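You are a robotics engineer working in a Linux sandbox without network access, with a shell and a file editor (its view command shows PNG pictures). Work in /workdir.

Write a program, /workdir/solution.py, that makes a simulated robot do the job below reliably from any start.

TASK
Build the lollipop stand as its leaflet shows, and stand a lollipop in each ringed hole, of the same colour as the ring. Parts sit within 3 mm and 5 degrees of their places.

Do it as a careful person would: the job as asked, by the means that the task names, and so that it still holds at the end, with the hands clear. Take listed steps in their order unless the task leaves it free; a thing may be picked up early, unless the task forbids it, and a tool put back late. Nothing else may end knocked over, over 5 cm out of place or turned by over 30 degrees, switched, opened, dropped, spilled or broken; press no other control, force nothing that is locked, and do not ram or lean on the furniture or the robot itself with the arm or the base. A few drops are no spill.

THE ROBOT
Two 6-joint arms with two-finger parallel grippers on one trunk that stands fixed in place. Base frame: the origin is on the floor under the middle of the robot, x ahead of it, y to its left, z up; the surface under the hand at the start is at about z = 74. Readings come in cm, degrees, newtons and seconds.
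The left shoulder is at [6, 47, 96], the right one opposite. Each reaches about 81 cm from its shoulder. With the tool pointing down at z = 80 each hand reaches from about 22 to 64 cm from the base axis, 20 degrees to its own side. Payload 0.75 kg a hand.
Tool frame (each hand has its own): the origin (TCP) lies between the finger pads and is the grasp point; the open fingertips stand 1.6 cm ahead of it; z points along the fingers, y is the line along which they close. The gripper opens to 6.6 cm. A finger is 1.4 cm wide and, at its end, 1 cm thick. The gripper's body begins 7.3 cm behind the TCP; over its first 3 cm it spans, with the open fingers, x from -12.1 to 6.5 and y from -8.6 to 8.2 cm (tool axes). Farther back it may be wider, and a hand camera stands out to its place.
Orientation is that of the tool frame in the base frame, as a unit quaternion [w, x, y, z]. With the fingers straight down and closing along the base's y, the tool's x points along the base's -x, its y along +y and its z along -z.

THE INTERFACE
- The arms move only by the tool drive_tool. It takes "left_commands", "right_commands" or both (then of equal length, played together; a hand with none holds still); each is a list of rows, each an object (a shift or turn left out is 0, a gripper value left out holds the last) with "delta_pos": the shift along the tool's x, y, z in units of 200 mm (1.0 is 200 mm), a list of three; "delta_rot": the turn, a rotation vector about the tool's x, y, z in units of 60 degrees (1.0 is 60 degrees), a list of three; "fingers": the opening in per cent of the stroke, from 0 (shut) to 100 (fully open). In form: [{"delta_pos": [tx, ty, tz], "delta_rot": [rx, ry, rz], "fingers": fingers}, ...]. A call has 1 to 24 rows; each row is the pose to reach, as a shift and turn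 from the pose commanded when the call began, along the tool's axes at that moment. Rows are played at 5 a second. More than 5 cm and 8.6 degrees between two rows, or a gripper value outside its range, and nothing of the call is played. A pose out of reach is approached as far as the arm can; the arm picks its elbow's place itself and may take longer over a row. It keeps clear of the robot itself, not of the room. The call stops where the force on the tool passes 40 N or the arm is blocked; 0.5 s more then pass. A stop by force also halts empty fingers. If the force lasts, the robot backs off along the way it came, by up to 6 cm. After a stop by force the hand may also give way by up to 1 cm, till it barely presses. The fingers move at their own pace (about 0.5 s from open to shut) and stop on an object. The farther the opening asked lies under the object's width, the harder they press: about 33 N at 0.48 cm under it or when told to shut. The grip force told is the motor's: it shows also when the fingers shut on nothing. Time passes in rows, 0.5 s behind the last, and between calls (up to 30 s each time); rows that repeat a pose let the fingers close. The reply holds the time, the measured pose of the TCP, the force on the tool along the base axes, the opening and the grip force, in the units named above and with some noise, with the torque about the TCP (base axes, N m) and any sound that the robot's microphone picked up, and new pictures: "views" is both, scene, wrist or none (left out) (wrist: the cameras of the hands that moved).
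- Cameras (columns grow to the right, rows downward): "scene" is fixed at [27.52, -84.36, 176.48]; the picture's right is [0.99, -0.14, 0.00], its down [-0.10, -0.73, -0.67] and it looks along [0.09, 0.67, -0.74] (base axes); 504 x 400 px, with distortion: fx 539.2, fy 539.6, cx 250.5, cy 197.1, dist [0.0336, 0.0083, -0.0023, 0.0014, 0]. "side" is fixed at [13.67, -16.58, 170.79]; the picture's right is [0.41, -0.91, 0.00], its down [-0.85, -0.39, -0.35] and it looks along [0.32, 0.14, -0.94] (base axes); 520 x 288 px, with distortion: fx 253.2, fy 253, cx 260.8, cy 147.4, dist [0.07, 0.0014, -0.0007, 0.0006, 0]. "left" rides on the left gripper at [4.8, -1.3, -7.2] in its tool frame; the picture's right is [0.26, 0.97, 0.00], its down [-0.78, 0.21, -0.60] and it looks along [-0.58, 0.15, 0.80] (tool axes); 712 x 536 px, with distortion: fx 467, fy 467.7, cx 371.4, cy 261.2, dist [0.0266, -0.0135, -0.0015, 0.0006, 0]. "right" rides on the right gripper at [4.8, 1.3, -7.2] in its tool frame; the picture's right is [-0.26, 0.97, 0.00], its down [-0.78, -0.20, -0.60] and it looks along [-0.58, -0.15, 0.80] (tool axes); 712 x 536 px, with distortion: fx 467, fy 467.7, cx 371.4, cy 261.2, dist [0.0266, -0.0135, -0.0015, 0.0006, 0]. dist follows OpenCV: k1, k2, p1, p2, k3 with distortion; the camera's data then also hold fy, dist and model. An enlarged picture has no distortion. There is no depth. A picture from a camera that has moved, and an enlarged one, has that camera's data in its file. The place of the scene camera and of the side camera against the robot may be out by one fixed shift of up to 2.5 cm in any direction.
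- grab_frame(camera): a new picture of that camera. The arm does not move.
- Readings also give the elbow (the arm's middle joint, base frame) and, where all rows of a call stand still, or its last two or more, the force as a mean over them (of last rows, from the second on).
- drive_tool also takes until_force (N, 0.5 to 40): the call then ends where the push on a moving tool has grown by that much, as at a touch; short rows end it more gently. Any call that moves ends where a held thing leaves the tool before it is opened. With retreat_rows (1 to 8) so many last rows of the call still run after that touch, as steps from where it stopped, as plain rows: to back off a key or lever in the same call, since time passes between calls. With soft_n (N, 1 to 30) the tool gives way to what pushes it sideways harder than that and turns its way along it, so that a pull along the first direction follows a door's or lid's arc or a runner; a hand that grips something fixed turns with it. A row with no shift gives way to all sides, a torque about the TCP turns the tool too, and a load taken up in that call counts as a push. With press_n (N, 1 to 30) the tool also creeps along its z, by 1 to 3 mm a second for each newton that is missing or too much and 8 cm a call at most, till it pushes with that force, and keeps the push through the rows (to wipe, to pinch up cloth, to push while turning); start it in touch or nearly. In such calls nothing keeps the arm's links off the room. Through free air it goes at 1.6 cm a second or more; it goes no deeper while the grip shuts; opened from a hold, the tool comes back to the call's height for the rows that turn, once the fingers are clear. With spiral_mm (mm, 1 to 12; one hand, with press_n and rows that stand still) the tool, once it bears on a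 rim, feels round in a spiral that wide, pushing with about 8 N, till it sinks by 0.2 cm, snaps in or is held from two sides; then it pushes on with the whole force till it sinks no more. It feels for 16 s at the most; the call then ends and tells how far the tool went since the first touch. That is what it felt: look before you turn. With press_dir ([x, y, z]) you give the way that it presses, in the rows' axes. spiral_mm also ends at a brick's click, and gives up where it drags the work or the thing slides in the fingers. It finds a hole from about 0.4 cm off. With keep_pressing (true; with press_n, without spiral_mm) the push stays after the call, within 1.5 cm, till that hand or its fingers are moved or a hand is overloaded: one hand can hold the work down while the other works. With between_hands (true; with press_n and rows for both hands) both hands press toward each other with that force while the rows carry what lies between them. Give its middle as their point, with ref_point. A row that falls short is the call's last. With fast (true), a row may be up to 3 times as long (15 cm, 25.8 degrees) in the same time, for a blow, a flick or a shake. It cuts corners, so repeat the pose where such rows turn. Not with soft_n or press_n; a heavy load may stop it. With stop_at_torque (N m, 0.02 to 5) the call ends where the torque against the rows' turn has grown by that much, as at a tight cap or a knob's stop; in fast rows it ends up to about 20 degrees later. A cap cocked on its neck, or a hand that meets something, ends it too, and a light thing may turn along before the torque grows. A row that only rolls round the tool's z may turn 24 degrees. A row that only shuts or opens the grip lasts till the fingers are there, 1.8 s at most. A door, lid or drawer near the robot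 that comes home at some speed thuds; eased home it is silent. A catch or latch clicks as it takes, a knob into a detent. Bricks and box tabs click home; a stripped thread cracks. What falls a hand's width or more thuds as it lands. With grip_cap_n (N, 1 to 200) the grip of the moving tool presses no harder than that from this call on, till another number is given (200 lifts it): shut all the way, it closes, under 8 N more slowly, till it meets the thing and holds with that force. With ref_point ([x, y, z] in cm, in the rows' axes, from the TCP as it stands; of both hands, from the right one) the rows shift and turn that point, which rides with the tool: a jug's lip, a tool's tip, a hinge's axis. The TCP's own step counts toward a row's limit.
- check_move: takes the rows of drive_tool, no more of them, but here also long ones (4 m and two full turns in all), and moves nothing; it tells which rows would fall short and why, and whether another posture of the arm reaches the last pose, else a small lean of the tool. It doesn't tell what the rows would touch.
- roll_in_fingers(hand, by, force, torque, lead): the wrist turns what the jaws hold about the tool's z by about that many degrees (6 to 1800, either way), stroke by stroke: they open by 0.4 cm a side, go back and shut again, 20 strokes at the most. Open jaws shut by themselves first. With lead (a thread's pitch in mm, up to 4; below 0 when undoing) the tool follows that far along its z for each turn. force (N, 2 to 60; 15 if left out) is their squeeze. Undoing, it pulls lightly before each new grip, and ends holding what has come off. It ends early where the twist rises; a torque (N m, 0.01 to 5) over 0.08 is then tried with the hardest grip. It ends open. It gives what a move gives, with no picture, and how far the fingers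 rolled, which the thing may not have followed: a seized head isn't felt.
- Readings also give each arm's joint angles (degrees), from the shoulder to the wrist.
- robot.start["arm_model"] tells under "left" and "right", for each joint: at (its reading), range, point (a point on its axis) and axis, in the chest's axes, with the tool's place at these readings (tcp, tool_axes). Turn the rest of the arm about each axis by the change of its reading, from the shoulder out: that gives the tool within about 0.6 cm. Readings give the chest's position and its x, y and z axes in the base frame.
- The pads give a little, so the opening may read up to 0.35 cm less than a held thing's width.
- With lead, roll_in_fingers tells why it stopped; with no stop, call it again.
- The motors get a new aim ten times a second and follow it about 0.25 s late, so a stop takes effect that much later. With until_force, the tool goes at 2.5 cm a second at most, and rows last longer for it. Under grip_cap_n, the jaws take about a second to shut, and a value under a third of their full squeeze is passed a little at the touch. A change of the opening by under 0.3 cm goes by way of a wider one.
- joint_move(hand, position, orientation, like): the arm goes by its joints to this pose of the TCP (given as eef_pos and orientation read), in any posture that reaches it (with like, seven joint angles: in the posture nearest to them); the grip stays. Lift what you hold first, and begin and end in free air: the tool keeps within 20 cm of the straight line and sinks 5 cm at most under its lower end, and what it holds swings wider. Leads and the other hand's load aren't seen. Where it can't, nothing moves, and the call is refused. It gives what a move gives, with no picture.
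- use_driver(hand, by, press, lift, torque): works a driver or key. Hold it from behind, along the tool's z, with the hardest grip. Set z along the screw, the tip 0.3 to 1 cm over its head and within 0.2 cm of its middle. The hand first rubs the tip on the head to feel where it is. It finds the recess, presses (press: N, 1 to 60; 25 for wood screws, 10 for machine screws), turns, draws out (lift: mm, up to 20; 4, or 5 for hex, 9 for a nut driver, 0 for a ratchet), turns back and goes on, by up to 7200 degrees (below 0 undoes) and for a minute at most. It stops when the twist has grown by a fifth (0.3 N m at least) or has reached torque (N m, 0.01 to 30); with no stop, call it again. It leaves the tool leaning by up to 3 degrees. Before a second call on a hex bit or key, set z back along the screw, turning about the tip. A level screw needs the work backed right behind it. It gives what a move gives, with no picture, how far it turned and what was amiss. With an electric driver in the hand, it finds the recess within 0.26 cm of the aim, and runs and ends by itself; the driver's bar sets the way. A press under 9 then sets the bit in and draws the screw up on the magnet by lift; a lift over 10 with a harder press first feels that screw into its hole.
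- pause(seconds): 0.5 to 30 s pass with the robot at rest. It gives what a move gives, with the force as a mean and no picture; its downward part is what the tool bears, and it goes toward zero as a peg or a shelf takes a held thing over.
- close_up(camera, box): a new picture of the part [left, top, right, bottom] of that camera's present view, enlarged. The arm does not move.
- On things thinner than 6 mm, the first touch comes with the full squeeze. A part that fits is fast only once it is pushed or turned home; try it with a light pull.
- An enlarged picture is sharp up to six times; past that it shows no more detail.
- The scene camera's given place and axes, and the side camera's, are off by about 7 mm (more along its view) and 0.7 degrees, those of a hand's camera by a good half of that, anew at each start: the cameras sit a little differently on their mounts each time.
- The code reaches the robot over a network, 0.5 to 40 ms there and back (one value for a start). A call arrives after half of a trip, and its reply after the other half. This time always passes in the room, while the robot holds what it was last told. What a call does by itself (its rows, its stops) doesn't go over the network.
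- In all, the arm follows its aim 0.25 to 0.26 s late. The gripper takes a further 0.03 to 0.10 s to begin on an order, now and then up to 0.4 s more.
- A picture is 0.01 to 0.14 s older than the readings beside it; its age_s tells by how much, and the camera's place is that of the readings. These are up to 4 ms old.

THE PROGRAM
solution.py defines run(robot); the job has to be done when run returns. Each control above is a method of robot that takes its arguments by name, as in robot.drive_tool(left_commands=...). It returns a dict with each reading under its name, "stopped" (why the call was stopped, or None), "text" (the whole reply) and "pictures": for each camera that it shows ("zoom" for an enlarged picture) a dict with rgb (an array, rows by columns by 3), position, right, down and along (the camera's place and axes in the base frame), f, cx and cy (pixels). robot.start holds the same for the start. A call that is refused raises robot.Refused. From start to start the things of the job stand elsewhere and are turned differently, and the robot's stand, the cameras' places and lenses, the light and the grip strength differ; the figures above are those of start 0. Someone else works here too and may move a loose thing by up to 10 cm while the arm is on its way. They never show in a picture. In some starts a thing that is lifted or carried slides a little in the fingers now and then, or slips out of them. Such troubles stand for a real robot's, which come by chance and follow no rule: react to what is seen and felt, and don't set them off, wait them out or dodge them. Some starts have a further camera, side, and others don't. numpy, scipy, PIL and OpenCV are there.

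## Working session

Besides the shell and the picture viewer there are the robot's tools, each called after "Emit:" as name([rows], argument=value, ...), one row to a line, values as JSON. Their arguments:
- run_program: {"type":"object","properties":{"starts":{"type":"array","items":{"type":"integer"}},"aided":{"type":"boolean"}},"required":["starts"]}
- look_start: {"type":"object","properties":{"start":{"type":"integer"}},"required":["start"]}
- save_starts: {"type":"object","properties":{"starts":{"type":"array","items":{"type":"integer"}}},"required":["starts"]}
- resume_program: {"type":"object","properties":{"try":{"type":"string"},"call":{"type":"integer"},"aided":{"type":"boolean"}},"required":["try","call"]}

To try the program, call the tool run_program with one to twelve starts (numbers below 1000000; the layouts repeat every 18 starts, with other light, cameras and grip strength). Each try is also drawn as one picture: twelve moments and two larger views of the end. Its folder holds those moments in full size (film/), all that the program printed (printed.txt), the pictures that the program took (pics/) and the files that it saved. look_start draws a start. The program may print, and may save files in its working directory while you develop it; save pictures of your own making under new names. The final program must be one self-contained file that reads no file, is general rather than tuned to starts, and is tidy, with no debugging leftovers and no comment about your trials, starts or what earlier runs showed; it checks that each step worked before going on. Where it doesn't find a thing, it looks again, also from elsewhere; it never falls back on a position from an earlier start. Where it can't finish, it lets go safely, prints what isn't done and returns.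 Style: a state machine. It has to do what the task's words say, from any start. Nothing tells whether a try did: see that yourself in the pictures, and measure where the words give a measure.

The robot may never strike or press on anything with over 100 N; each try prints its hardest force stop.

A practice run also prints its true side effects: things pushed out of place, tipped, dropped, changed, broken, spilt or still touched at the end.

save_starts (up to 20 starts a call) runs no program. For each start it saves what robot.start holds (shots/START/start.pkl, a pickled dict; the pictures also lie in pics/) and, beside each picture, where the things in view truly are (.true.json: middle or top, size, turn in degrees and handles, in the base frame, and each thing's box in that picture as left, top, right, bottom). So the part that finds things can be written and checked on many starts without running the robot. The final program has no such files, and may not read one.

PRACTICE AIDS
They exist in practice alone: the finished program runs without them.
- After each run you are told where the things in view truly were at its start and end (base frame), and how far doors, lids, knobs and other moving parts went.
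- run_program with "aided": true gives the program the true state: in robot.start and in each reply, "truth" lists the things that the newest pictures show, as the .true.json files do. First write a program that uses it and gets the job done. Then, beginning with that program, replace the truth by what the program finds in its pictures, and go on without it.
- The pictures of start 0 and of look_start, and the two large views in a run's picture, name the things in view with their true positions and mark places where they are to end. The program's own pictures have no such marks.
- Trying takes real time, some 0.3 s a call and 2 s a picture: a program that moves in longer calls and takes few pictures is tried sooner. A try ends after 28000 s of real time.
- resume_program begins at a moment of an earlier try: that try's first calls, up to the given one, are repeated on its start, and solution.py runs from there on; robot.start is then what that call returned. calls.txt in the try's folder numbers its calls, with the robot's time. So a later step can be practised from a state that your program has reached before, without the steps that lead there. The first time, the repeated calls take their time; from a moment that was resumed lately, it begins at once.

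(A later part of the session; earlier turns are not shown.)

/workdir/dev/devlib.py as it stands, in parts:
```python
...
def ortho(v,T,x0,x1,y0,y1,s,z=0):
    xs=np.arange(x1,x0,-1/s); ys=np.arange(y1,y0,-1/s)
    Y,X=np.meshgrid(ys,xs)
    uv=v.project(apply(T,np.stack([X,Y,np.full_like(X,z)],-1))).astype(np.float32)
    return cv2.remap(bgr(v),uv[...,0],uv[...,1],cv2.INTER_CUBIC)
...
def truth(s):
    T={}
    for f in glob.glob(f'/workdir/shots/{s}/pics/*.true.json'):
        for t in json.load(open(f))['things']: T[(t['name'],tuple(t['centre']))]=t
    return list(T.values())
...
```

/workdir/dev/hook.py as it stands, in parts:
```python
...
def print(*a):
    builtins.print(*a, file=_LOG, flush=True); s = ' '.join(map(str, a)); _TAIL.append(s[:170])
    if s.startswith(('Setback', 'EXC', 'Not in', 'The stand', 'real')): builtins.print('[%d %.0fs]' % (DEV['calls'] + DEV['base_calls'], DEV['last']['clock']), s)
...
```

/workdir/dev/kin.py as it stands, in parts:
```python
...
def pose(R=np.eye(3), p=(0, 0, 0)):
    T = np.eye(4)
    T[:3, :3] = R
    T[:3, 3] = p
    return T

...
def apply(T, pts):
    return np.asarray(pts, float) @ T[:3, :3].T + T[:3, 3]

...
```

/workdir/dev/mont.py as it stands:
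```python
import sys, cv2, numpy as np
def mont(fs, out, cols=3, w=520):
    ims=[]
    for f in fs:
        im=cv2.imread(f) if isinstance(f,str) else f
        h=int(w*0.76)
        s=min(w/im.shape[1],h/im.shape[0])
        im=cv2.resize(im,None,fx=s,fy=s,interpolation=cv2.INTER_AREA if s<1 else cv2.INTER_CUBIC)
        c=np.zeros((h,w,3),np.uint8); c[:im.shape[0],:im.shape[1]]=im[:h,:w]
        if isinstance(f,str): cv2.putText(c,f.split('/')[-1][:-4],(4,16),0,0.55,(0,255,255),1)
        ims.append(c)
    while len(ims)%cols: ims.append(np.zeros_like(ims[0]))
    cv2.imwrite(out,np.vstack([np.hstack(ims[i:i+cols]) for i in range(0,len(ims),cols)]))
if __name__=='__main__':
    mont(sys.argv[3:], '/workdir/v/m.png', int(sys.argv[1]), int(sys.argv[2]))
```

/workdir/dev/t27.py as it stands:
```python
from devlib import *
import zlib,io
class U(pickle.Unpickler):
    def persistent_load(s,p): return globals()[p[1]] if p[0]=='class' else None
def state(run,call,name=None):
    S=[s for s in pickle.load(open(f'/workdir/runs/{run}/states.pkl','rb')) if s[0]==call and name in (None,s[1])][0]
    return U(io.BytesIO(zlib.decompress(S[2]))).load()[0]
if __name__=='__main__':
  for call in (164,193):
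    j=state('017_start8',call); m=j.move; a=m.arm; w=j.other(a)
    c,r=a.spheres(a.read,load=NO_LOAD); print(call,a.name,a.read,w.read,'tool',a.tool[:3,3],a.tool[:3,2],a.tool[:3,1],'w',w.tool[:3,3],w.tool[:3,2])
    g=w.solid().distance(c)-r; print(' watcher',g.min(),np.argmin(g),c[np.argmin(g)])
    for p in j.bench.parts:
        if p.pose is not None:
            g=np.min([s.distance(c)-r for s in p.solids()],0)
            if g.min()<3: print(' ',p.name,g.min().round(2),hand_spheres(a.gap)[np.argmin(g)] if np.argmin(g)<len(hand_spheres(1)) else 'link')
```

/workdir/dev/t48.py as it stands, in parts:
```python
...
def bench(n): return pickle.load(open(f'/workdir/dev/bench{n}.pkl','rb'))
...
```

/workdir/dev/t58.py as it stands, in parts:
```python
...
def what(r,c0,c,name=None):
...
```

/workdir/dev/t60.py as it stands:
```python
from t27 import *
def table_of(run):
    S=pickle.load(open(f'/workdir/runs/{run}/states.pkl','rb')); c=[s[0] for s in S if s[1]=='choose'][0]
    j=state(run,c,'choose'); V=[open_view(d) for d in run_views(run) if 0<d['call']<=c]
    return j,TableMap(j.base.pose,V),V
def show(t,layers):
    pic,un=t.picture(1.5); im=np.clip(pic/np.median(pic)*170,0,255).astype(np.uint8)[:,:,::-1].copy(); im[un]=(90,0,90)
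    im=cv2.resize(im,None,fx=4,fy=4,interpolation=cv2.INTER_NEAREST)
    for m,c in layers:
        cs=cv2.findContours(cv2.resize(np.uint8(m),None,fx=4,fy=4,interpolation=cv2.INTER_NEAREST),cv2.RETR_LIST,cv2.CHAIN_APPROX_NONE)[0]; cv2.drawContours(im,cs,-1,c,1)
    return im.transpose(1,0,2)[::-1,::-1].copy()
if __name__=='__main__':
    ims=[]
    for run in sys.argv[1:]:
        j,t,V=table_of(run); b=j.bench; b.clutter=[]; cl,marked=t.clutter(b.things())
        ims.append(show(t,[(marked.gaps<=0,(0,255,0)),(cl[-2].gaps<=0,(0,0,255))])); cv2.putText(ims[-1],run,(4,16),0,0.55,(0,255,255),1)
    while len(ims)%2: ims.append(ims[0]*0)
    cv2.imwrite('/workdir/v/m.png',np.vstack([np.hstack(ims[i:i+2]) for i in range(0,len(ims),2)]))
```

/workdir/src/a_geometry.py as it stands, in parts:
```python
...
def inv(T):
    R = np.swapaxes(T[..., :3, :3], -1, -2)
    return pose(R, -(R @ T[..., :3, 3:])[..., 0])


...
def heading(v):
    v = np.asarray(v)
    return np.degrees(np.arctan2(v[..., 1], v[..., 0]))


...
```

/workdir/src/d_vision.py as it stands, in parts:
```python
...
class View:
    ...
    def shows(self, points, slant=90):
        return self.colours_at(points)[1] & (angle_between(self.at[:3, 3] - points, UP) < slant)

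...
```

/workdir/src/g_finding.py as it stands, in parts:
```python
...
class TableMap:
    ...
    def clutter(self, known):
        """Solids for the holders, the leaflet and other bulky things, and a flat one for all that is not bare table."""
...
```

View /workdir/v/m.png

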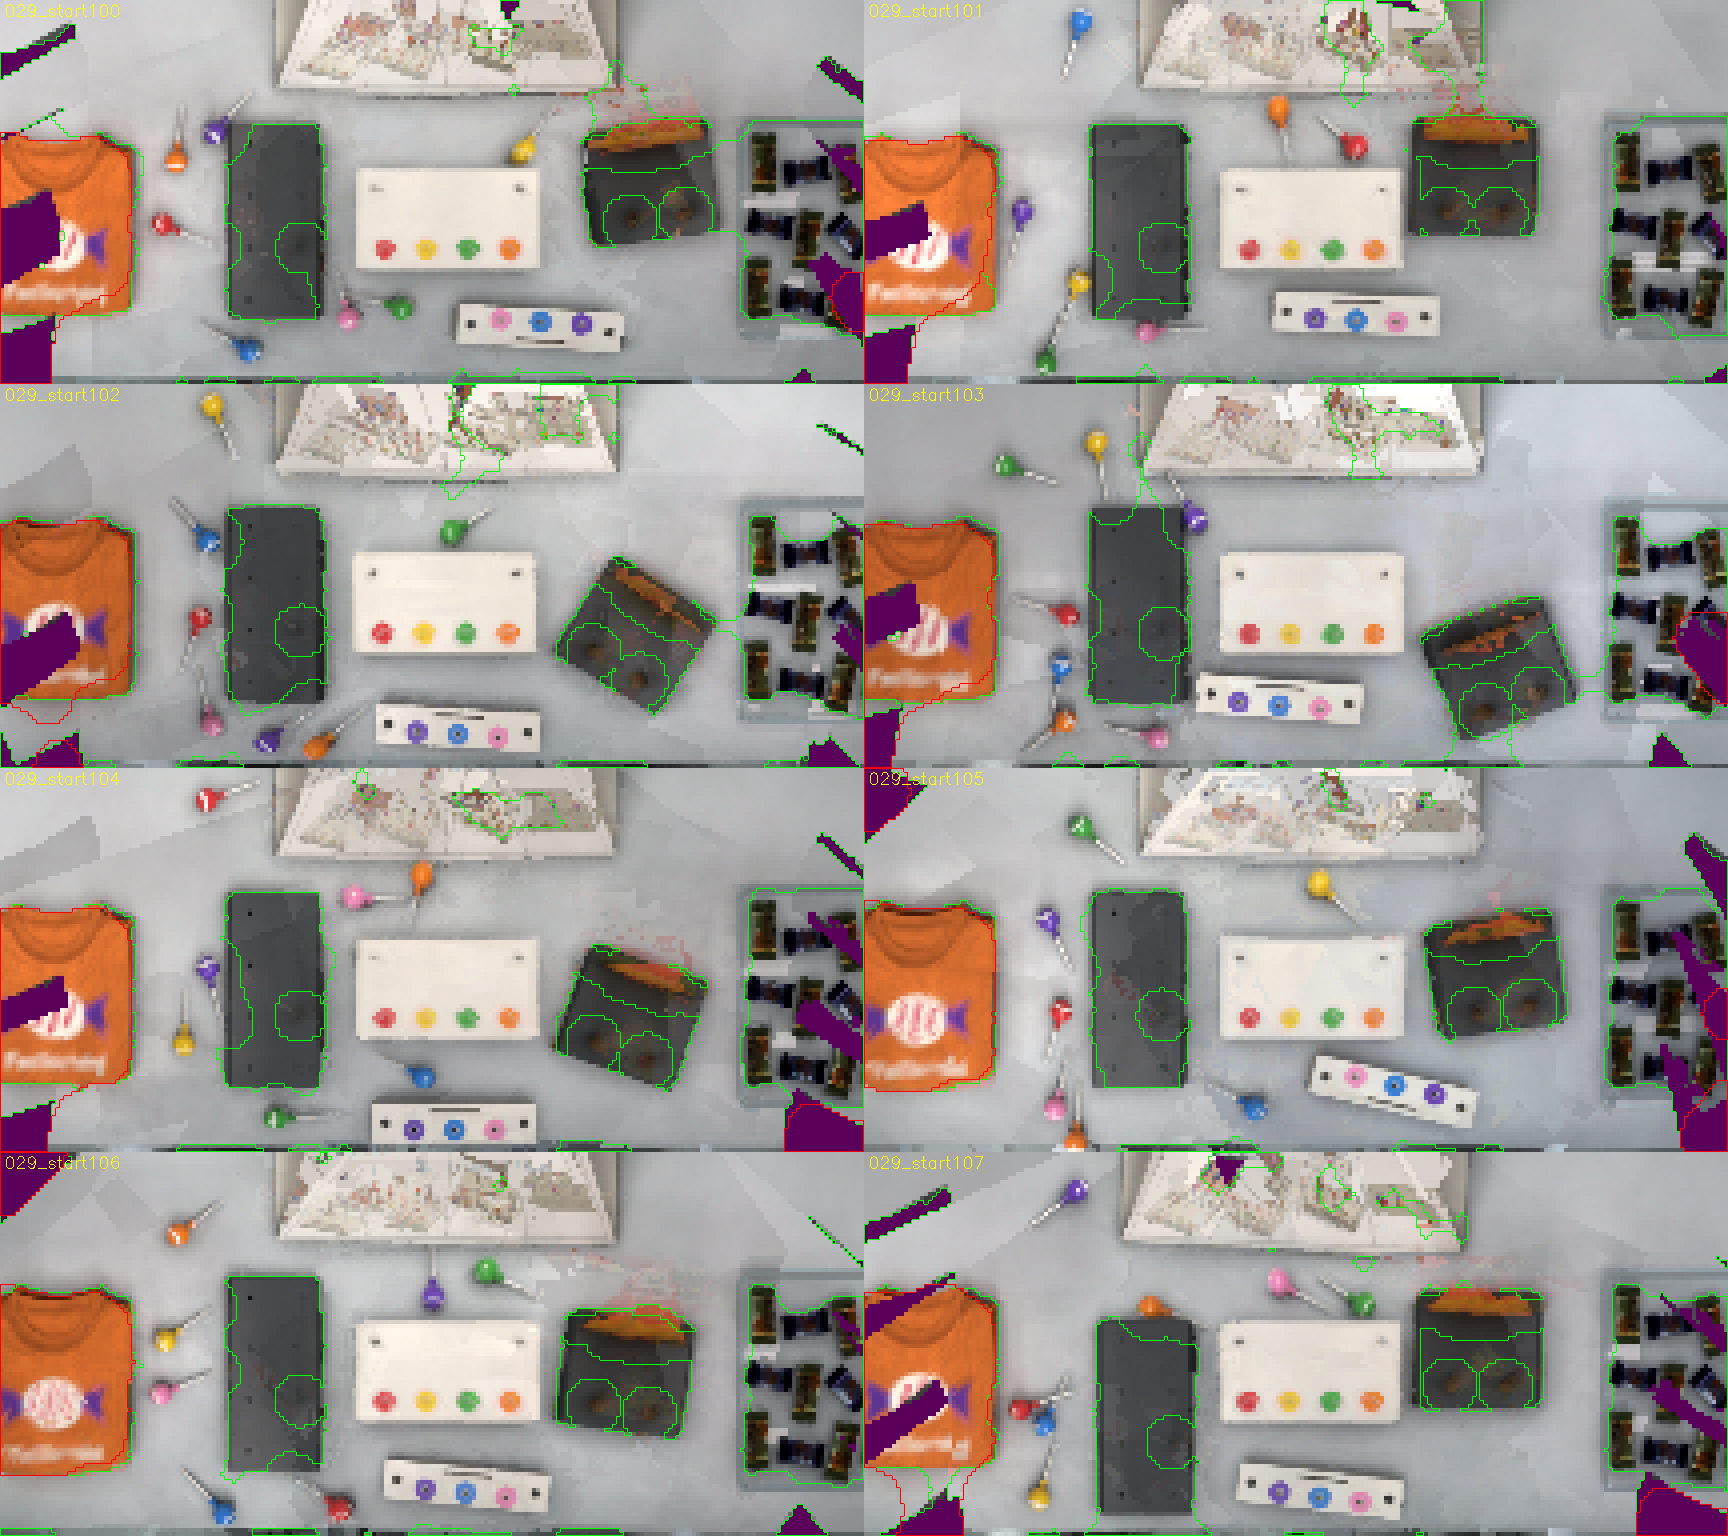

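```bash
cd /workdir/dev; python3 - <<'E'
from devlib import *
for s in (11,13,17):
    for t in truth(s):
        if 'lollipop' not in t['name'] or 'holder' in t['name'] or s==17: print(s,{k:v for k,v in t.items() if k not in ('box',)})
E
cat ../src/e_parts.py | sed -n '1,311p'
```

```text
11 {'name': 'stand post', 'centre': [47.8, -25.3, 79.5], 'size': [2.0, 2.0, 10.0], 'yaw': -92.0, 'tilt': 0, 'foot_top_z': [74.5, 84.5]}
11 {'name': 'stand post', 'centre': [47.6, -32.3, 79.5], 'size': [2.0, 2.0, 10.0], 'yaw': -92.0, 'tilt': 0, 'foot_top_z': [74.5, 84.5]}
11 {'name': 'stand shelf', 'centre': [35.4, -14.2, 74.9], 'size': [20.4, 4.8, 1.8], 'yaw': -92.0, 'tilt': 0, 'foot_top_z': [74.0, 75.8]}
11 {'name': 'stand base', 'centre': [46.8, -8.5, 75.3], 'size': [22.0, 12.0, 2.6], 'yaw': -90.0, 'tilt': 0, 'foot_top_z': [74.0, 76.6]}
11 {'name': 'lollipop holder', 'centre': [46.8, 13.0, 75.0], 'size': [11.2, 24.0, 2.0], 'yaw': -90.0, 'tilt': 0, 'foot_top_z': [74.0, 76.0]}
11 {'name': 'folded orange t-shirt', 'centre': [47.0, 39.5, 77.1], 'size': [18.9, 22.9, 2.1], 'yaw': -89.0, 'tilt': 0, 'foot_top_z': [75.8, 78.3]}
11 {'name': 'folded orange t-shirt', 'centre': [47.3, 40.0, 75.0], 'size': [18.9, 22.9, 2.1], 'yaw': -91.0, 'tilt': 0, 'foot_top_z': [73.8, 76.2]}
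13 {'name': 'stand post', 'centre': [33.6, -30.5, 79.5], 'size': [2.0, 2.0, 10.0], 'yaw': -70.0, 'tilt': 0, 'foot_top_z': [74.5, 84.5]}
13 {'name': 'stand post', 'centre': [36.0, -37.1, 79.5], 'size': [2.0, 2.0, 10.0], 'yaw': -70.0, 'tilt': 0, 'foot_top_z': [74.5, 84.5]}
13 {'name': 'stand shelf', 'centre': [35.3, -4.7, 74.9], 'size': [20.4, 4.8, 1.8], 'yaw': -94.0, 'tilt': 0, 'foot_top_z': [74.0, 75.8]}
13 {'name': 'lollipop holder', 'centre': [46.8, 13.0, 75.0], 'size': [11.2, 24.0, 2.0], 'yaw': -90.0, 'tilt': 0, 'foot_top_z': [74.0, 76.0]}
13 {'name': 'folded orange t-shirt', 'centre': [47.0, 39.5, 77.1], 'size': [18.9, 22.9, 2.1], 'yaw': -89.0, 'tilt': 0, 'foot_top_z': [75.8, 78.3]}
13 {'name': 'stand base', 'centre': [46.8, -8.5, 75.3], 'size': [22.0, 12.0, 2.6], 'yaw': -90.0, 'tilt': 0, 'foot_top_z': [74.0, 76.6]}
13 {'name': 'folded orange t-shirt', 'centre': [47.3, 40.0, 75.0], 'size': [18.9, 22.9, 2.1], 'yaw': -91.0, 'tilt': 0, 'foot_top_z': [73.8, 76.2]}
17 {'name': 'stand post', 'centre': [45.3, -26.0, 79.5], 'size': [2.0, 2.0, 10.0], 'yaw': -91.0, 'tilt': 0, 'foot_top_z': [74.5, 84.5]}
17 {'name': 'stand post', 'centre': [45.2, -33.0, 79.5], 'size': [2.0, 2.0, 10.0], 'yaw': -91.0, 'tilt': 0, 'foot_top_z': [74.5, 84.5]}
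17 {'name': 'stand shelf', 'centre': [32.3, -9.8, 74.9], 'size': [20.4, 4.8, 1.8], 'yaw': -97.0, 'tilt': 0, 'foot_top_z': [74.0, 75.8]}
17 {'name': 'lollipop sign', 'centre': [54.5, -29.6, 80.7], 'size': [14.0, 0.3, 12.3], 'yaw': -91.0, 'tilt': 2, 'foot_top_z': [74.6, 86.9]}
17 {'name': 'purple lollipop', 'centre': [68.1, 22.9, 74.9], 'size': [2.7, 2.6, 8.8], 'yaw': 35.0, 'tilt': 81, 'foot_top_z': [72.9, 76.8]}
17 {'name': 'blue lollipop', 'centre': [43.1, 23.4, 74.9], 'size': [2.7, 2.6, 8.8], 'yaw': -116.0, 'tilt': 81, 'foot_top_z': [72.9, 76.8]}
17 {'name': 'pink lollipop', 'centre': [57.0, -7.3, 74.9], 'size': [2.7, 2.6, 8.8], 'yaw': 158.0, 'tilt': 81, 'foot_top_z': [72.9, 76.8]}
17 {'name': 'red lollipop', 'centre': [43.4, 24.9, 75.2], 'size': [2.7, 2.6, 8.8], 'yaw': -160.0, 'tilt': 88, 'foot_top_z': [73.2, 77.2]}
17 {'name': 'yellow lollipop', 'centre': [34.1, 24.5, 74.9], 'size': [2.7, 2.6, 8.8], 'yaw': -107.0, 'tilt': 81, 'foot_top_z': [72.9, 76.8]}
17 {'name': 'green lollipop', 'centre': [57.2, -13.0, 74.9], 'size': [2.7, 2.6, 8.8], 'yaw': -39.0, 'tilt': 81, 'foot_top_z': [72.9, 76.8]}
17 {'name': 'orange lollipop', 'centre': [54.3, 8.4, 74.9], 'size': [2.7, 2.6, 8.8], 'yaw': 165.0, 'tilt': 81, 'foot_top_z': [72.9, 76.8]}
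17 {'name': 'brown lollipop', 'centre': [38.0, 8.8, 78.8], 'size': [2.7, 2.6, 8.8], 'yaw': -129.0, 'tilt': 2, 'foot_top_z': [74.3, 83.3]}
17 {'name': 'stand base', 'centre': [46.8, -8.5, 75.3], 'size': [22.0, 12.0, 2.6], 'yaw': -90.0, 'tilt': 0, 'foot_top_z': [74.0, 76.6]}
17 {'name': 'lollipop holder', 'centre': [41.4, 12.0, 75.0], 'size': [11.2, 24.0, 2.0], 'yaw': -90.0, 'tilt': 0, 'foot_top_z': [74.0, 76.0]}
17 {'name': 'parts holder', 'centre': [49.8, -29.5, 75.0], 'size': [15.0, 14.0, 2.0], 'yaw': -91.0, 'tilt': 0, 'foot_top_z': [74.0, 76.0]}


# ---------------------------------------------------------------- the parts

TABLE = 74.0
RING_RADIUS = 1.35
PAD = 0.65  # how far the middle of the finger pads lies ahead of the tool's origin
SPINS = pose(rz(np.arange(0, 360, 10)))


def rod_edges(name, cue, eye, radius, low, high, count, ends):
    """The silhouette of a rod along z: its two sides and the named ends."""
    axes = rz(heading(eye))
    spread = math.degrees(math.acos(min(radius / max(norm(eye[:2]), 1e-6), 1)))
    edges, count = [], math.ceil(count * min(1.3 * norm(unit(eye)[:2]), 1))
    for side in (-1, 1):
        outward = axes @ rz(side * spread)[:, 0]
        edges.append(line_edge(name, cue, radius * outward + low * UP, radius * outward + high * UP, outward, count))
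    for z, sense in ((low, -1), (high, 1)):
        if z in ends:
            span = (spread, 360 - spread) if (eye[2] - z) * sense > 0 else (-spread, spread)
            edges.append(arc_edge(ends[z], cue, z * UP, radius, round(4 + 12 * radius), axes, span))
            edges[-1].outward = edges[-1].outward + sense * UP
    return edges


def passes_rod(eye, points, radius, low, high):
    """Whether the lines of sight to the points go through a rod along z."""
    rays = points - eye
    limits = np.sort((np.array([low, high]) - eye[2]) / (rays[:, 2:] + 1e-9), 1)
    nearest = -rays[:, :2] @ eye[:2] / (np.sum(rays[:, :2] ** 2, 1) + 1e-9)
    return norm(eye[:2] + rays[:, :2] * np.clip(nearest, *limits.T)[:, None]) < radius


def pitch(direction):
    """How far a direction in the tool frame is turned from the fingers toward the side that the camera looks at."""
    return np.degrees(np.arctan2(-direction[..., 0], direction[..., 2]))


@dataclass
class Hold:
    """A way to hold a part."""
    points: list  # where the pads may take it
    width: float
    opening: float
    cost: float = 0.0
    skew: float = 3.5  # how far the closing line may be from square
    depth: float = PAD  # how far ahead of the tool's origin the point lies
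    banks: tuple = (0,)  # how the closing line may slope
    for_seat: bool = True

    @property
    def release(self):
        return self.width + 1.1

    def is_filled(self, gap):
        return max(self.width - 0.6, 0.08) < gap < self.width + 0.4


class Part:
    """A thing on the table: where it is, how it looks, the room that it takes and how it is held.

    `turns` leave it the same, and `resting` is how it lies on a level. It goes into its seat by `depth`,
    of which it may slide the last `drop` by itself. With `telling` outline points in view, it should be seen.
    """
    blocks, holds, turns, depth, drop, resting, telling = (), (), np.eye(4)[None], 0.0, 0.0, None, 100
    pushes = ((1, 0), (2, 1.5), (5, 2))  # downward and wiggling forces with which it is coaxed home

    def __init__(self, name):
        self.name, self.pose = name, None

    def skew(self, closing):
        """How far a closing line, given in the part's frame, is from square to its faces."""
        return 90 - np.abs(90 - angle_between(closing, (1, 0, 0)))

    def grips(self, at, hold):
        """Its poses in the tool frame for all the ways to take it by a hold."""
        level_axis = at[:3, np.argmin(np.abs(at[2, :2]))]
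        azimuth, lean, bank = grid(heading(level_axis) + np.arange(0, 360, 10), np.arange(-72, 73, 4), hold.banks)
        R = np.swapaxes(tool_axes(azimuth, lean, 180) @ rx(bank), 1, 2) @ at[:3, :3]
        R = R[self.skew(R[:, 1]) < hold.skew]
        return np.concatenate([pose(R, hold.depth * UP - R @ point) for point in np.array(hold.points)])

    def settled(self, helds, hold):
        """Its poses in the tool frame once the fingers have shut on it."""
        return helds

    def refit(self, views, guess, covariance, hinge):
        """Fits the part near a guess; it may have swung about the z axis of a hinge."""
        swings = range(-18, 19, 6)
        fits = [fit_outline(self.outline, views, guess, covariance, (16, 10, 6, 4, 3), start=start)
                for start in hinge @ pose(rz(swings)) @ inv(hinge) @ guess]
        return fits[np.argmax([fit.matched() - 0.15 * abs(swing) for fit, swing in zip(fits, swings)])]

    def is_located(self, fit):
        """Whether a fit tells its pose well enough to take it."""
        return self.is_seen(fit)

    def solids(self, at=None):
        return [block(self.pose if at is None else at, *sizes) for sizes in self.blocks]

    def spheres(self):
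        """Spheres (x, y, z, radius) that stand for the part while it is carried."""
        rows = []
        for *spans, radius in self.blocks:
            size = max(radius, 0.7)
            inset = size - radius
            steps = [np.linspace(a + inset, b - inset, math.ceil((b - a) / 2.5) + 1) if b - a > 2 * inset
                     else [(a + b) / 2] for a, b in spans]
            rows += [(*point, size) for point in itertools.product(*steps)]
        return np.array(rows)


class Board(Part):
    """A drilled board; its frame lies in the middle of the top, x toward the back, y to the left."""
    size, rings, holes = (), {}, ()

    def __init__(self, name):
        super().__init__(name)
        x, y = self.size[0] / 2, self.size[1] / 2
        self.blocks = (((-x, x), (-y, y), (-self.size[2], 0), 0.0),)
        self.edges = [arc_edge(colour, colour, np.r_[xy, 0], RING_RADIUS, 36) for colour, xy in self.rings.items()]
        for s in (-1, 1):
            self.edges.append(line_edge('rim', 'light', (s * x, -y, 0), (s * x, y, 0), (s, 0, 0), 40))
            self.edges.append(line_edge('rim', 'light', (-x, s * y, 0), (x, s * y, 0), (0, s, 0), round(4 * x)))

    def outline(self, eye):
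        return self.edges

    def landmarks(self):
        return apply(self.pose, np.vstack([edge.points[::12] for edge in self.edges]))

    def is_seen(self, fit):
        return (fit.matched(*self.rings) > 40 and fit.share(*self.rings) > 0.5
                and fit.matched('rim') > 20 and fit.share('rim') > 0.4)


class Base(Board):
    size = (12.0, 22.0, 2.6)
    rings = {'orange': (-3.7, -7.5), 'green': (-3.7, -2.5), 'yellow': (-3.7, 2.5), 'red': (-3.7, 7.5)}
    holes = ((3.5, 8.6), (3.5, -8.6))


class Shelf(Board):
    size = (4.8, 20.4, 1.8)
    rings = {'pink': (-0.8, -5.0), 'blue': (-0.8, 0.0), 'purple': (-0.8, 5.0)}
    holes = ((0.0, 8.6), (0.0, -8.6))
    slot = (1.5, 0.0)
    depth, resting = 1.5, shift(z=1.8)
    holds = [Hold([(0, y, -0.55) for y in (0, -2.5, 2.5, -5, 5)], 4.8, opening, cost)
             for opening, cost in ((6.4, 0), (5.5, 1.5))]

    def grip_cost(self, held):
        return (norm(held[:, :3, 3] - PAD * UP) / 3.5) ** 2 + (pitch(-held[:, :3, 2]) / 50) ** 2


class Rod(Part):
    """A part that is round about its z axis."""
    turns, telling = SPINS, 50

    def skew(self, closing):
        return np.abs(90 - angle_between(closing, UP))


class Post(Rod):
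    """A rod with a pin at each end; its frame lies in its middle, z along it."""
    radius, half, pin_radius, pin = 1.0, 3.5, 0.5, 1.5
    blocks = (((0, 0), (0, 0), (-2.8, 2.8), 1.05), ((0, 0), (0, 0), (-4.6, 4.6), 0.5))
    depth, resting, turns = 1.5, pose(ry(90), UP), np.concatenate([SPINS, SPINS @ pose(rx(180))])
    holds = [Hold([(0, 0, 2.0), (0, 0, -2.0)], 2.0, opening, cost) for opening, cost in ((3.7, 0), (2.7, 1.5))]

    def grip_cost(self, held):
        return ((pitch(held[:, :3, 3] - PAD * UP) - 20) / 70) ** 2

    def outline(self, eye):
        end = self.half + self.pin - 0.05
        body = rod_edges('body', 'wood', eye, self.radius, -self.half, self.half, 24,
                         {-self.half: 'shoulder', self.half: 'shoulder'})
        pins = rod_edges('pin', 'wood', eye, self.pin_radius, self.half, end, 6, {end: 'pin'})
        pins += rod_edges('pin', 'wood', eye, self.pin_radius, -end, -self.half, 6, {-end: 'pin'})
        return ([edge.without(passes_rod(eye, edge.points, self.pin_radius + 0.1, -end, end)) for edge in body]
                + [edge.without(passes_rod(eye, edge.points, self.radius + 0.1, -self.half, self.half))
                   for edge in pins])

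    def is_seen(self, fit):
        return fit.matched() > 20 and fit.share() > 0.45


class Sign(Part):
    """A printed panel with a tab below; its frame lies in the middle of the panel's lower edge, x toward the back."""
    half_width, height, half_tab, tab, half_thickness = 7.0, 10.6, 3.0, 1.7, 0.15
    blocks = (((0, 0), (-6.9, 6.9), (0.1, 10.5), 0.15), ((0, 0), (-2.9, 2.9), (-1.6, 0), 0.15))
    depth, drop, pushes = 1.45, 0.2, ((0, 0), (1, 1), (3, 1.5))
    holds = [Hold([(0, y, 8.6) for y in (0, -2.5, 2.5, -5, 5)], 0.3, 4.5)]
    straddle = Hold([(0, y, 10.0) for y in (0, -2.5, 2.5)], 0.3, 5.0)

    def grip_cost(self, held):
        return ((pitch(-held[:, :3, 2]) - 20) / 70) ** 2 + (apply(inv(held), [PAD * UP])[:, 0, 1] / 4) ** 2

    def outline(self, eye):
        w, h, t, d = self.half_width, self.height, self.half_tab, -self.tab
        lines = [('top', (-w, h), (w, h), (0, 1), 40), ('tab', (-t, d), (t, d), (0, -1), 18)]
        for s in (-1, 1):
            lines += [('side', (s * w, 0), (s * w, h), (s, 0), 30), ('foot', (s * t, 0), (s * w, 0), (0, -1), 12),
                      ('tab', (s * t, d), (s * t, 0), (s, 0), 5)]
        edges = []
        for name, a, b, outward, count in lines:
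            facing = (eye[1:] - a) @ outward > 0
            x = self.half_thickness * np.sign(eye[0]) * (-1 if facing else 1)
            edges.append(line_edge(name, 'print', (x, *a), (x, *b), (x, *outward), count))
        return edges

    def is_seen(self, fit):
        return fit.matched() > 40 and fit.share('top', 'side', 'foot') > 0.4


class Lollipop(Rod):
    """Its frame lies in the middle of the head, z pointing away from the stick."""
    radius, stick_radius, neck, length = 1.36, 0.19, 2.6, 7.5
    blocks = (((0, 0), (0, 0), (0, 0), 1.35), ((0, 0), (0, 0), (-7.3, -2), 0.25))
    depth, drop, resting, pushes = 1.45, 0.3, pose(ry(-81.2), 1.35 * UP), ((0, 0), (0, 1))
    holds = [Hold([(0, 0, 0)], 2.64, 4.3, 0, 42), Hold([(0, 0, 0)], 2.64, 3.3, 1.5, 42),
             Hold([(0, 0, 0)], 2.64, 3.3, 2.5, 50, 0.9, (0, -12, 12), False),
             Hold([(0, 0, z) for z in (-3.3, -4.4, -5.5)], 0.38, 1.4, 2.5, 4, 1.1, (0, -8, 8, -16, 16), False),
             Hold([(0, 0, z) for z in (-3.8, -5.2)], 0.38, 2.6, 4, 46, 1.1, (0, -10, 10), False)]
    straddle = Hold([], 2.64, 3.0)

    def __init__(self, colour):
        super().__init__(colour + ' lollipop')
        self.colour = colour

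    def grip_cost(self, held):
        """The hand's own camera has to see the tip, between the fingers and past the head."""
        angle, skew = pitch(-held[:, :3, 2]), np.abs(held[:, 1, 2])
        return np.where((angle > 58) & (angle < 100) & (skew < 0.2), ((angle - 74) / 16) ** 2 + (skew / 0.15) ** 2, np.inf)

    def settled(self, helds, hold):
        """Pads that shut on the stick turn it square."""
        if hold.width > 1:
            return helds
        along = unit(helds[..., :3, 2] * [1, 0, 1])
        across = np.broadcast_to((0, 1, 0), along.shape)
        point = inv(helds)[..., 2, :] @ (0, 0, hold.depth, 1)
        R = np.stack([np.cross(across, along), across, along], -1)
        return pose(R, hold.depth * UP - along * point[..., None])

    def rolled(self, way):
        """Its pose after its head is pushed along the table; the tip trails."""
        stick = -self.length * self.pose[:3, 2]
        return pose(rz(heading(stick - way) - heading(stick)) @ self.pose[:3, :3], self.pose[:3, 3] + way)

    def head_outline(self, eye):
        share = min(self.radius ** 2 / (eye @ eye), 0.9)
        return [arc_edge('head', self.colour, eye * share, self.radius * math.sqrt(1 - share), 48,
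                         turn_onto(UP, unit(eye)))]

    def outline(self, eye):
        head = self.head_outline(eye)[0]
        stick = rod_edges('stick', 'plain', eye, self.stick_radius, -self.length, -self.neck - 0.2, 20,
                          {-self.length: 'tip'})
        return [head.without(head.points[:, 2] < -0.8 * self.radius),
                *(edge.without(self.is_covered(eye, edge.points)) for edge in stick)]

    def is_covered(self, eye, points):
        """Whether the head or the wrapper's neck lies on the lines of sight to the points."""
        behind_head = norm(np.cross(unit(points - eye), eye)) < self.radius + 0.05
        return behind_head | passes_rod(eye, points, 0.5, -self.neck, -1)

    def stick_evidence(self, views, head, directions, margin):
        """How well the pictures show a coloured neck, and a stick, that go from the head in each direction."""
        steps = np.r_[1.8, 2.2, np.linspace(3.0, 7.0, 9), [self.length] * 3]
        beyond = np.r_[np.zeros(12), margin, 2 * margin]
        weights = np.array([[1, 1] + [0] * 12, [0, 0] + [1] * 9 + [2, -2, -1]]).T
        total, count = np.array([0.5, 0]), np.array([1, 3])
        for view in views:
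            eye = view.at[:3, 3]
            points = head + directions[:, None] * steps[:, None]
            across = unit(np.cross(directions, head - eye))[:, None]
            points += np.cross(unit(points - eye), across) * beyond[:, None]
            (middle, seen), *sides = (view.colours_at(points + k * margin * across) for k in (0, -1, 1))
            evidence = np.clip(np.minimum(*(stands_out(middle, side, 'plain') for side, _ in sides)), 0, 1)
            evidence[:, :2] = likeness(*hue_saturation(middle[:, :2]), self.colour)
            seen &= norm(np.cross(unit(points - eye), head - eye)) > self.radius + 0.1
            total = total + (evidence * seen) @ weights
            count = count + seen @ np.maximum(weights, 0)
        return (total / count).T

    def refit(self, views, guess, covariance, hinge):
        asides = np.stack(grid((0, -1.3, 1.3), (0, -1.3, 1.3), [0]), -1) @ views[0].at[:3, :3].T
        fits = (fit_outline(self.head_outline, views, guess, covariance, (28, 16, 9, 5, 3), start=start)
                for start in pose(p=asides) @ guess)
        fit = max(fits, key=Fit.matched)
        if self.is_standing():
            return fit
        head, stick = fit.pose[:3, 3], -guess[:3, 2]
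        across = unit(np.cross(hinge[:3, 2], stick))
        swing, sway = grid(np.arange(-36, 36.1, 0.75), np.arange(-8, 8.1, 0.5))
        directions = (rz(swing) @ ry(sway))[..., 0] @ np.array([stick, across, np.cross(stick, across)])
        scores = self.stick_evidence(views, head, directions, 0.33)[1] - (swing / 120) ** 2 - (sway / 25) ** 2
        guess = pose(turn_onto(stick, directions[np.argmax(scores)]) @ guess[:3, :3], head)
        whole = fit_outline(self.outline, views, guess, doubt((2, 2, 0.01), 0.04), (5, 4, 3))
        return whole if self.is_located(whole) else fit

    def is_seen(self, fit):
        return fit.matched('head') > 12 and max(fit.share('head'), fit.share('stick')) > 0.45

    def is_located(self, fit):
        return self.is_seen(fit) and (self.is_standing() or fit.matched('stick') >= 12)

    def is_standing(self):
        return self.pose is not None and self.pose[2, 2] > 0.9
```

```bash
cd /workdir/dev; cat > t61.py <<'E'
from t60 import *
j,t,V=table_of('029_start101'); B=j.base.pose.copy(); B[2,3]=74
vs=[v for v in V if v.shows(apply(B,[(8,-37,3)]))[0]][:4]; print(len(vs))
rows=[np.hstack([ortho(v,B,-16,22,-46,-32,12,h) for v in vs]) for h in (2,3,4,5)]
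cv2.imwrite('/workdir/v/m.png',np.hstack([np.hstack([r,r[:,:8]*0]) for r in rows]))
E
rm -f ../v/m.png; python3 t61.py
```

```text
4
```

View /workdir/v/m.png

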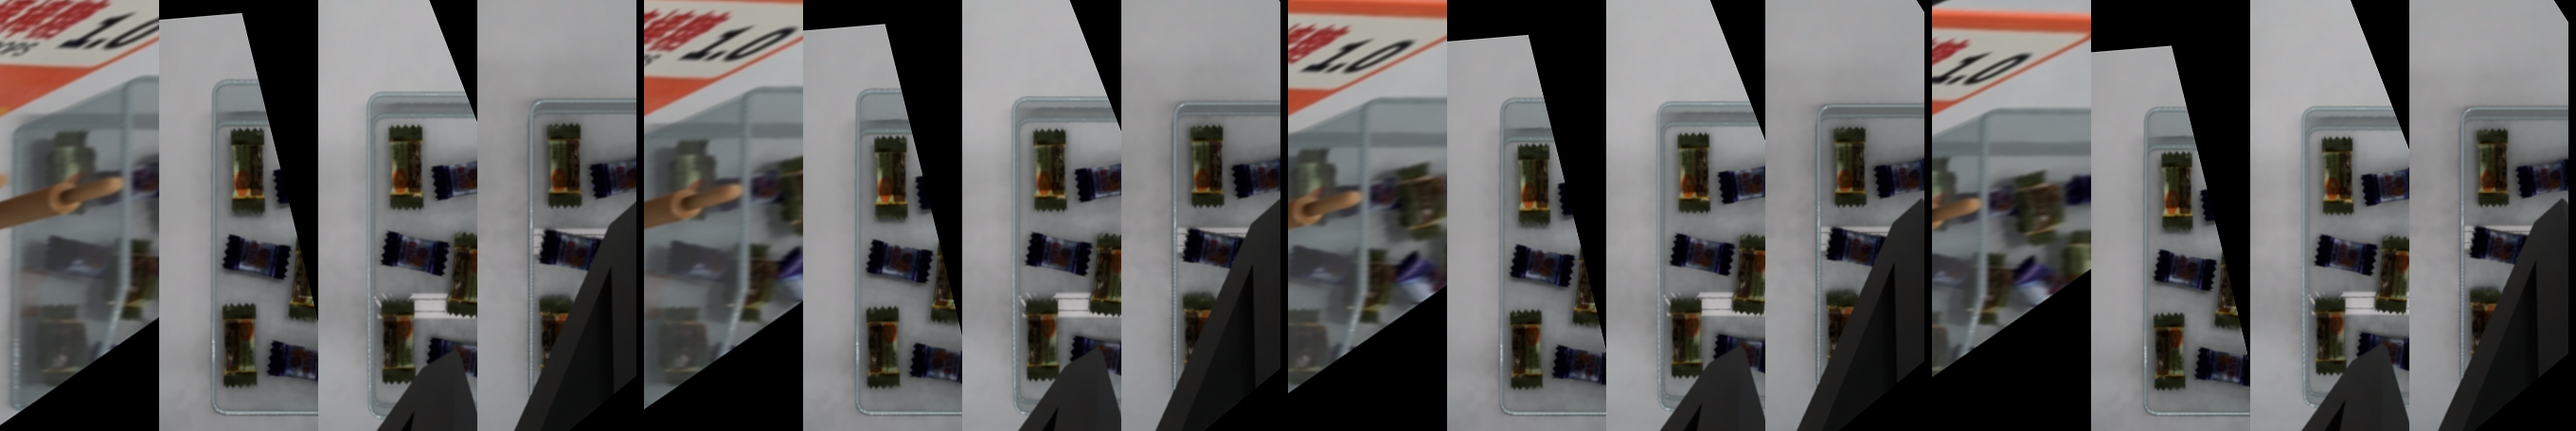

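```bash
cd /workdir/dev; sed -i '/^j,a,L=what/,$d' t58.py; python3 - <<'E'
from t58 import *
j,a,L=what('029_start103',56,57,'grasp'); m=j.move; T=m.part.pose@inv(m.held); print('goal',T[:3,3],T[:3,2],T[:3,1],'head',m.part.pose[:3,3],m.hold.opening)
for s in j.bench.clutter[:2]: print(s.frame[:3,3],heading(s.frame[:3,0]),s.half)
print(j.base.pose[:3,3])
E
cat fv.py; rm -f ../v/m.png; python3 fv.py 3 600 029_start103:2,3,4,5,6,7,8,9
```

```text
029_start103 57 tool [57.69  3.78 77.92] [ 0.62 -0.04 -0.78]
   purple lollipop 0.13 sphere 3 [0.25 2.15 1.1 ] in part [ 1.44  1.04 -0.86]
goal [57.57  4.54 76.04] [ 0.59 -0.02 -0.8 ] [0.05 1.   0.01] head [57.95  4.53 75.52] 3.3
[47.21 13.55 75.  ] 0.5846746602532988 [12.1  5.7  1. ]
[ 39.66 -31.03  75.  ] 21.918007993586638 [7.6 7.1 1. ]
[47.43 -8.45 76.7 ]
"""fv.py COLS WIDTH run:index[,index..][:z] ...  shows fits (z = crop to the part)"""
from devlib import *
def part_of(f):
    k=f['kind']; return Lollipop(f['name'].split()[0]) if k=='Lollipop' else globals()[k](f['name'])
def show(run,idx,zoom):
    F=pickle.load(open(f'/workdir/runs/{run}/fits.pkl','rb')); V={d['id']:d for d in run_views(run)}; out=[]
    for i in idx:
        f=F[i]
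        for vid,at in f['views']:
            v=open_view(V[vid]); v.at=at; same=[g for g in F if any(x[0]==vid for x in g['views'])]; sc=2 if zoom else 1
            im=None
            for g in same:
                v.at=[x[1] for x in g['views'] if x[0]==vid][0]; im=draw(v,part_of(g).outline,g['pose'],im,scale=sc)
            if zoom:
                P=part_of(f); uv=v.project(apply(f['pose'],np.vstack([e.points for e in P.outline((inv(f['pose'])@v.at)[:3,3])])))
                lo=np.clip(uv.min(0)-40,0,[712,536]); hi=np.clip(uv.max(0)+40,0,[712,536]); im=im[int(lo[1])*sc:int(hi[1])*sc,int(lo[0])*sc:int(hi[0])*sc].copy()
            cv2.putText(im,f"{i%len(F)} c{f['call']} {f['state']}",(4,18),0,0.7,(0,255,255),2); out.append(im)
    return out
if __name__=='__main__':
    if len(sys.argv)==2:
        for i,f in enumerate(pickle.load(open(f'/workdir/runs/{sys.argv[1]}/fits.pkl','rb'))): print(i,f['call'],f['state'],f['name'],end='; ')
        sys.exit()
    ims=[]
    for a in sys.argv[3:]:
        p=a.split(':'); ims+=show(p[0],[int(x) for x in p[1].split(',')],len(p)>2)
    mont(ims,'/workdir/v/m.png',int(sys.argv[1]),int(sys.argv[2]))
```

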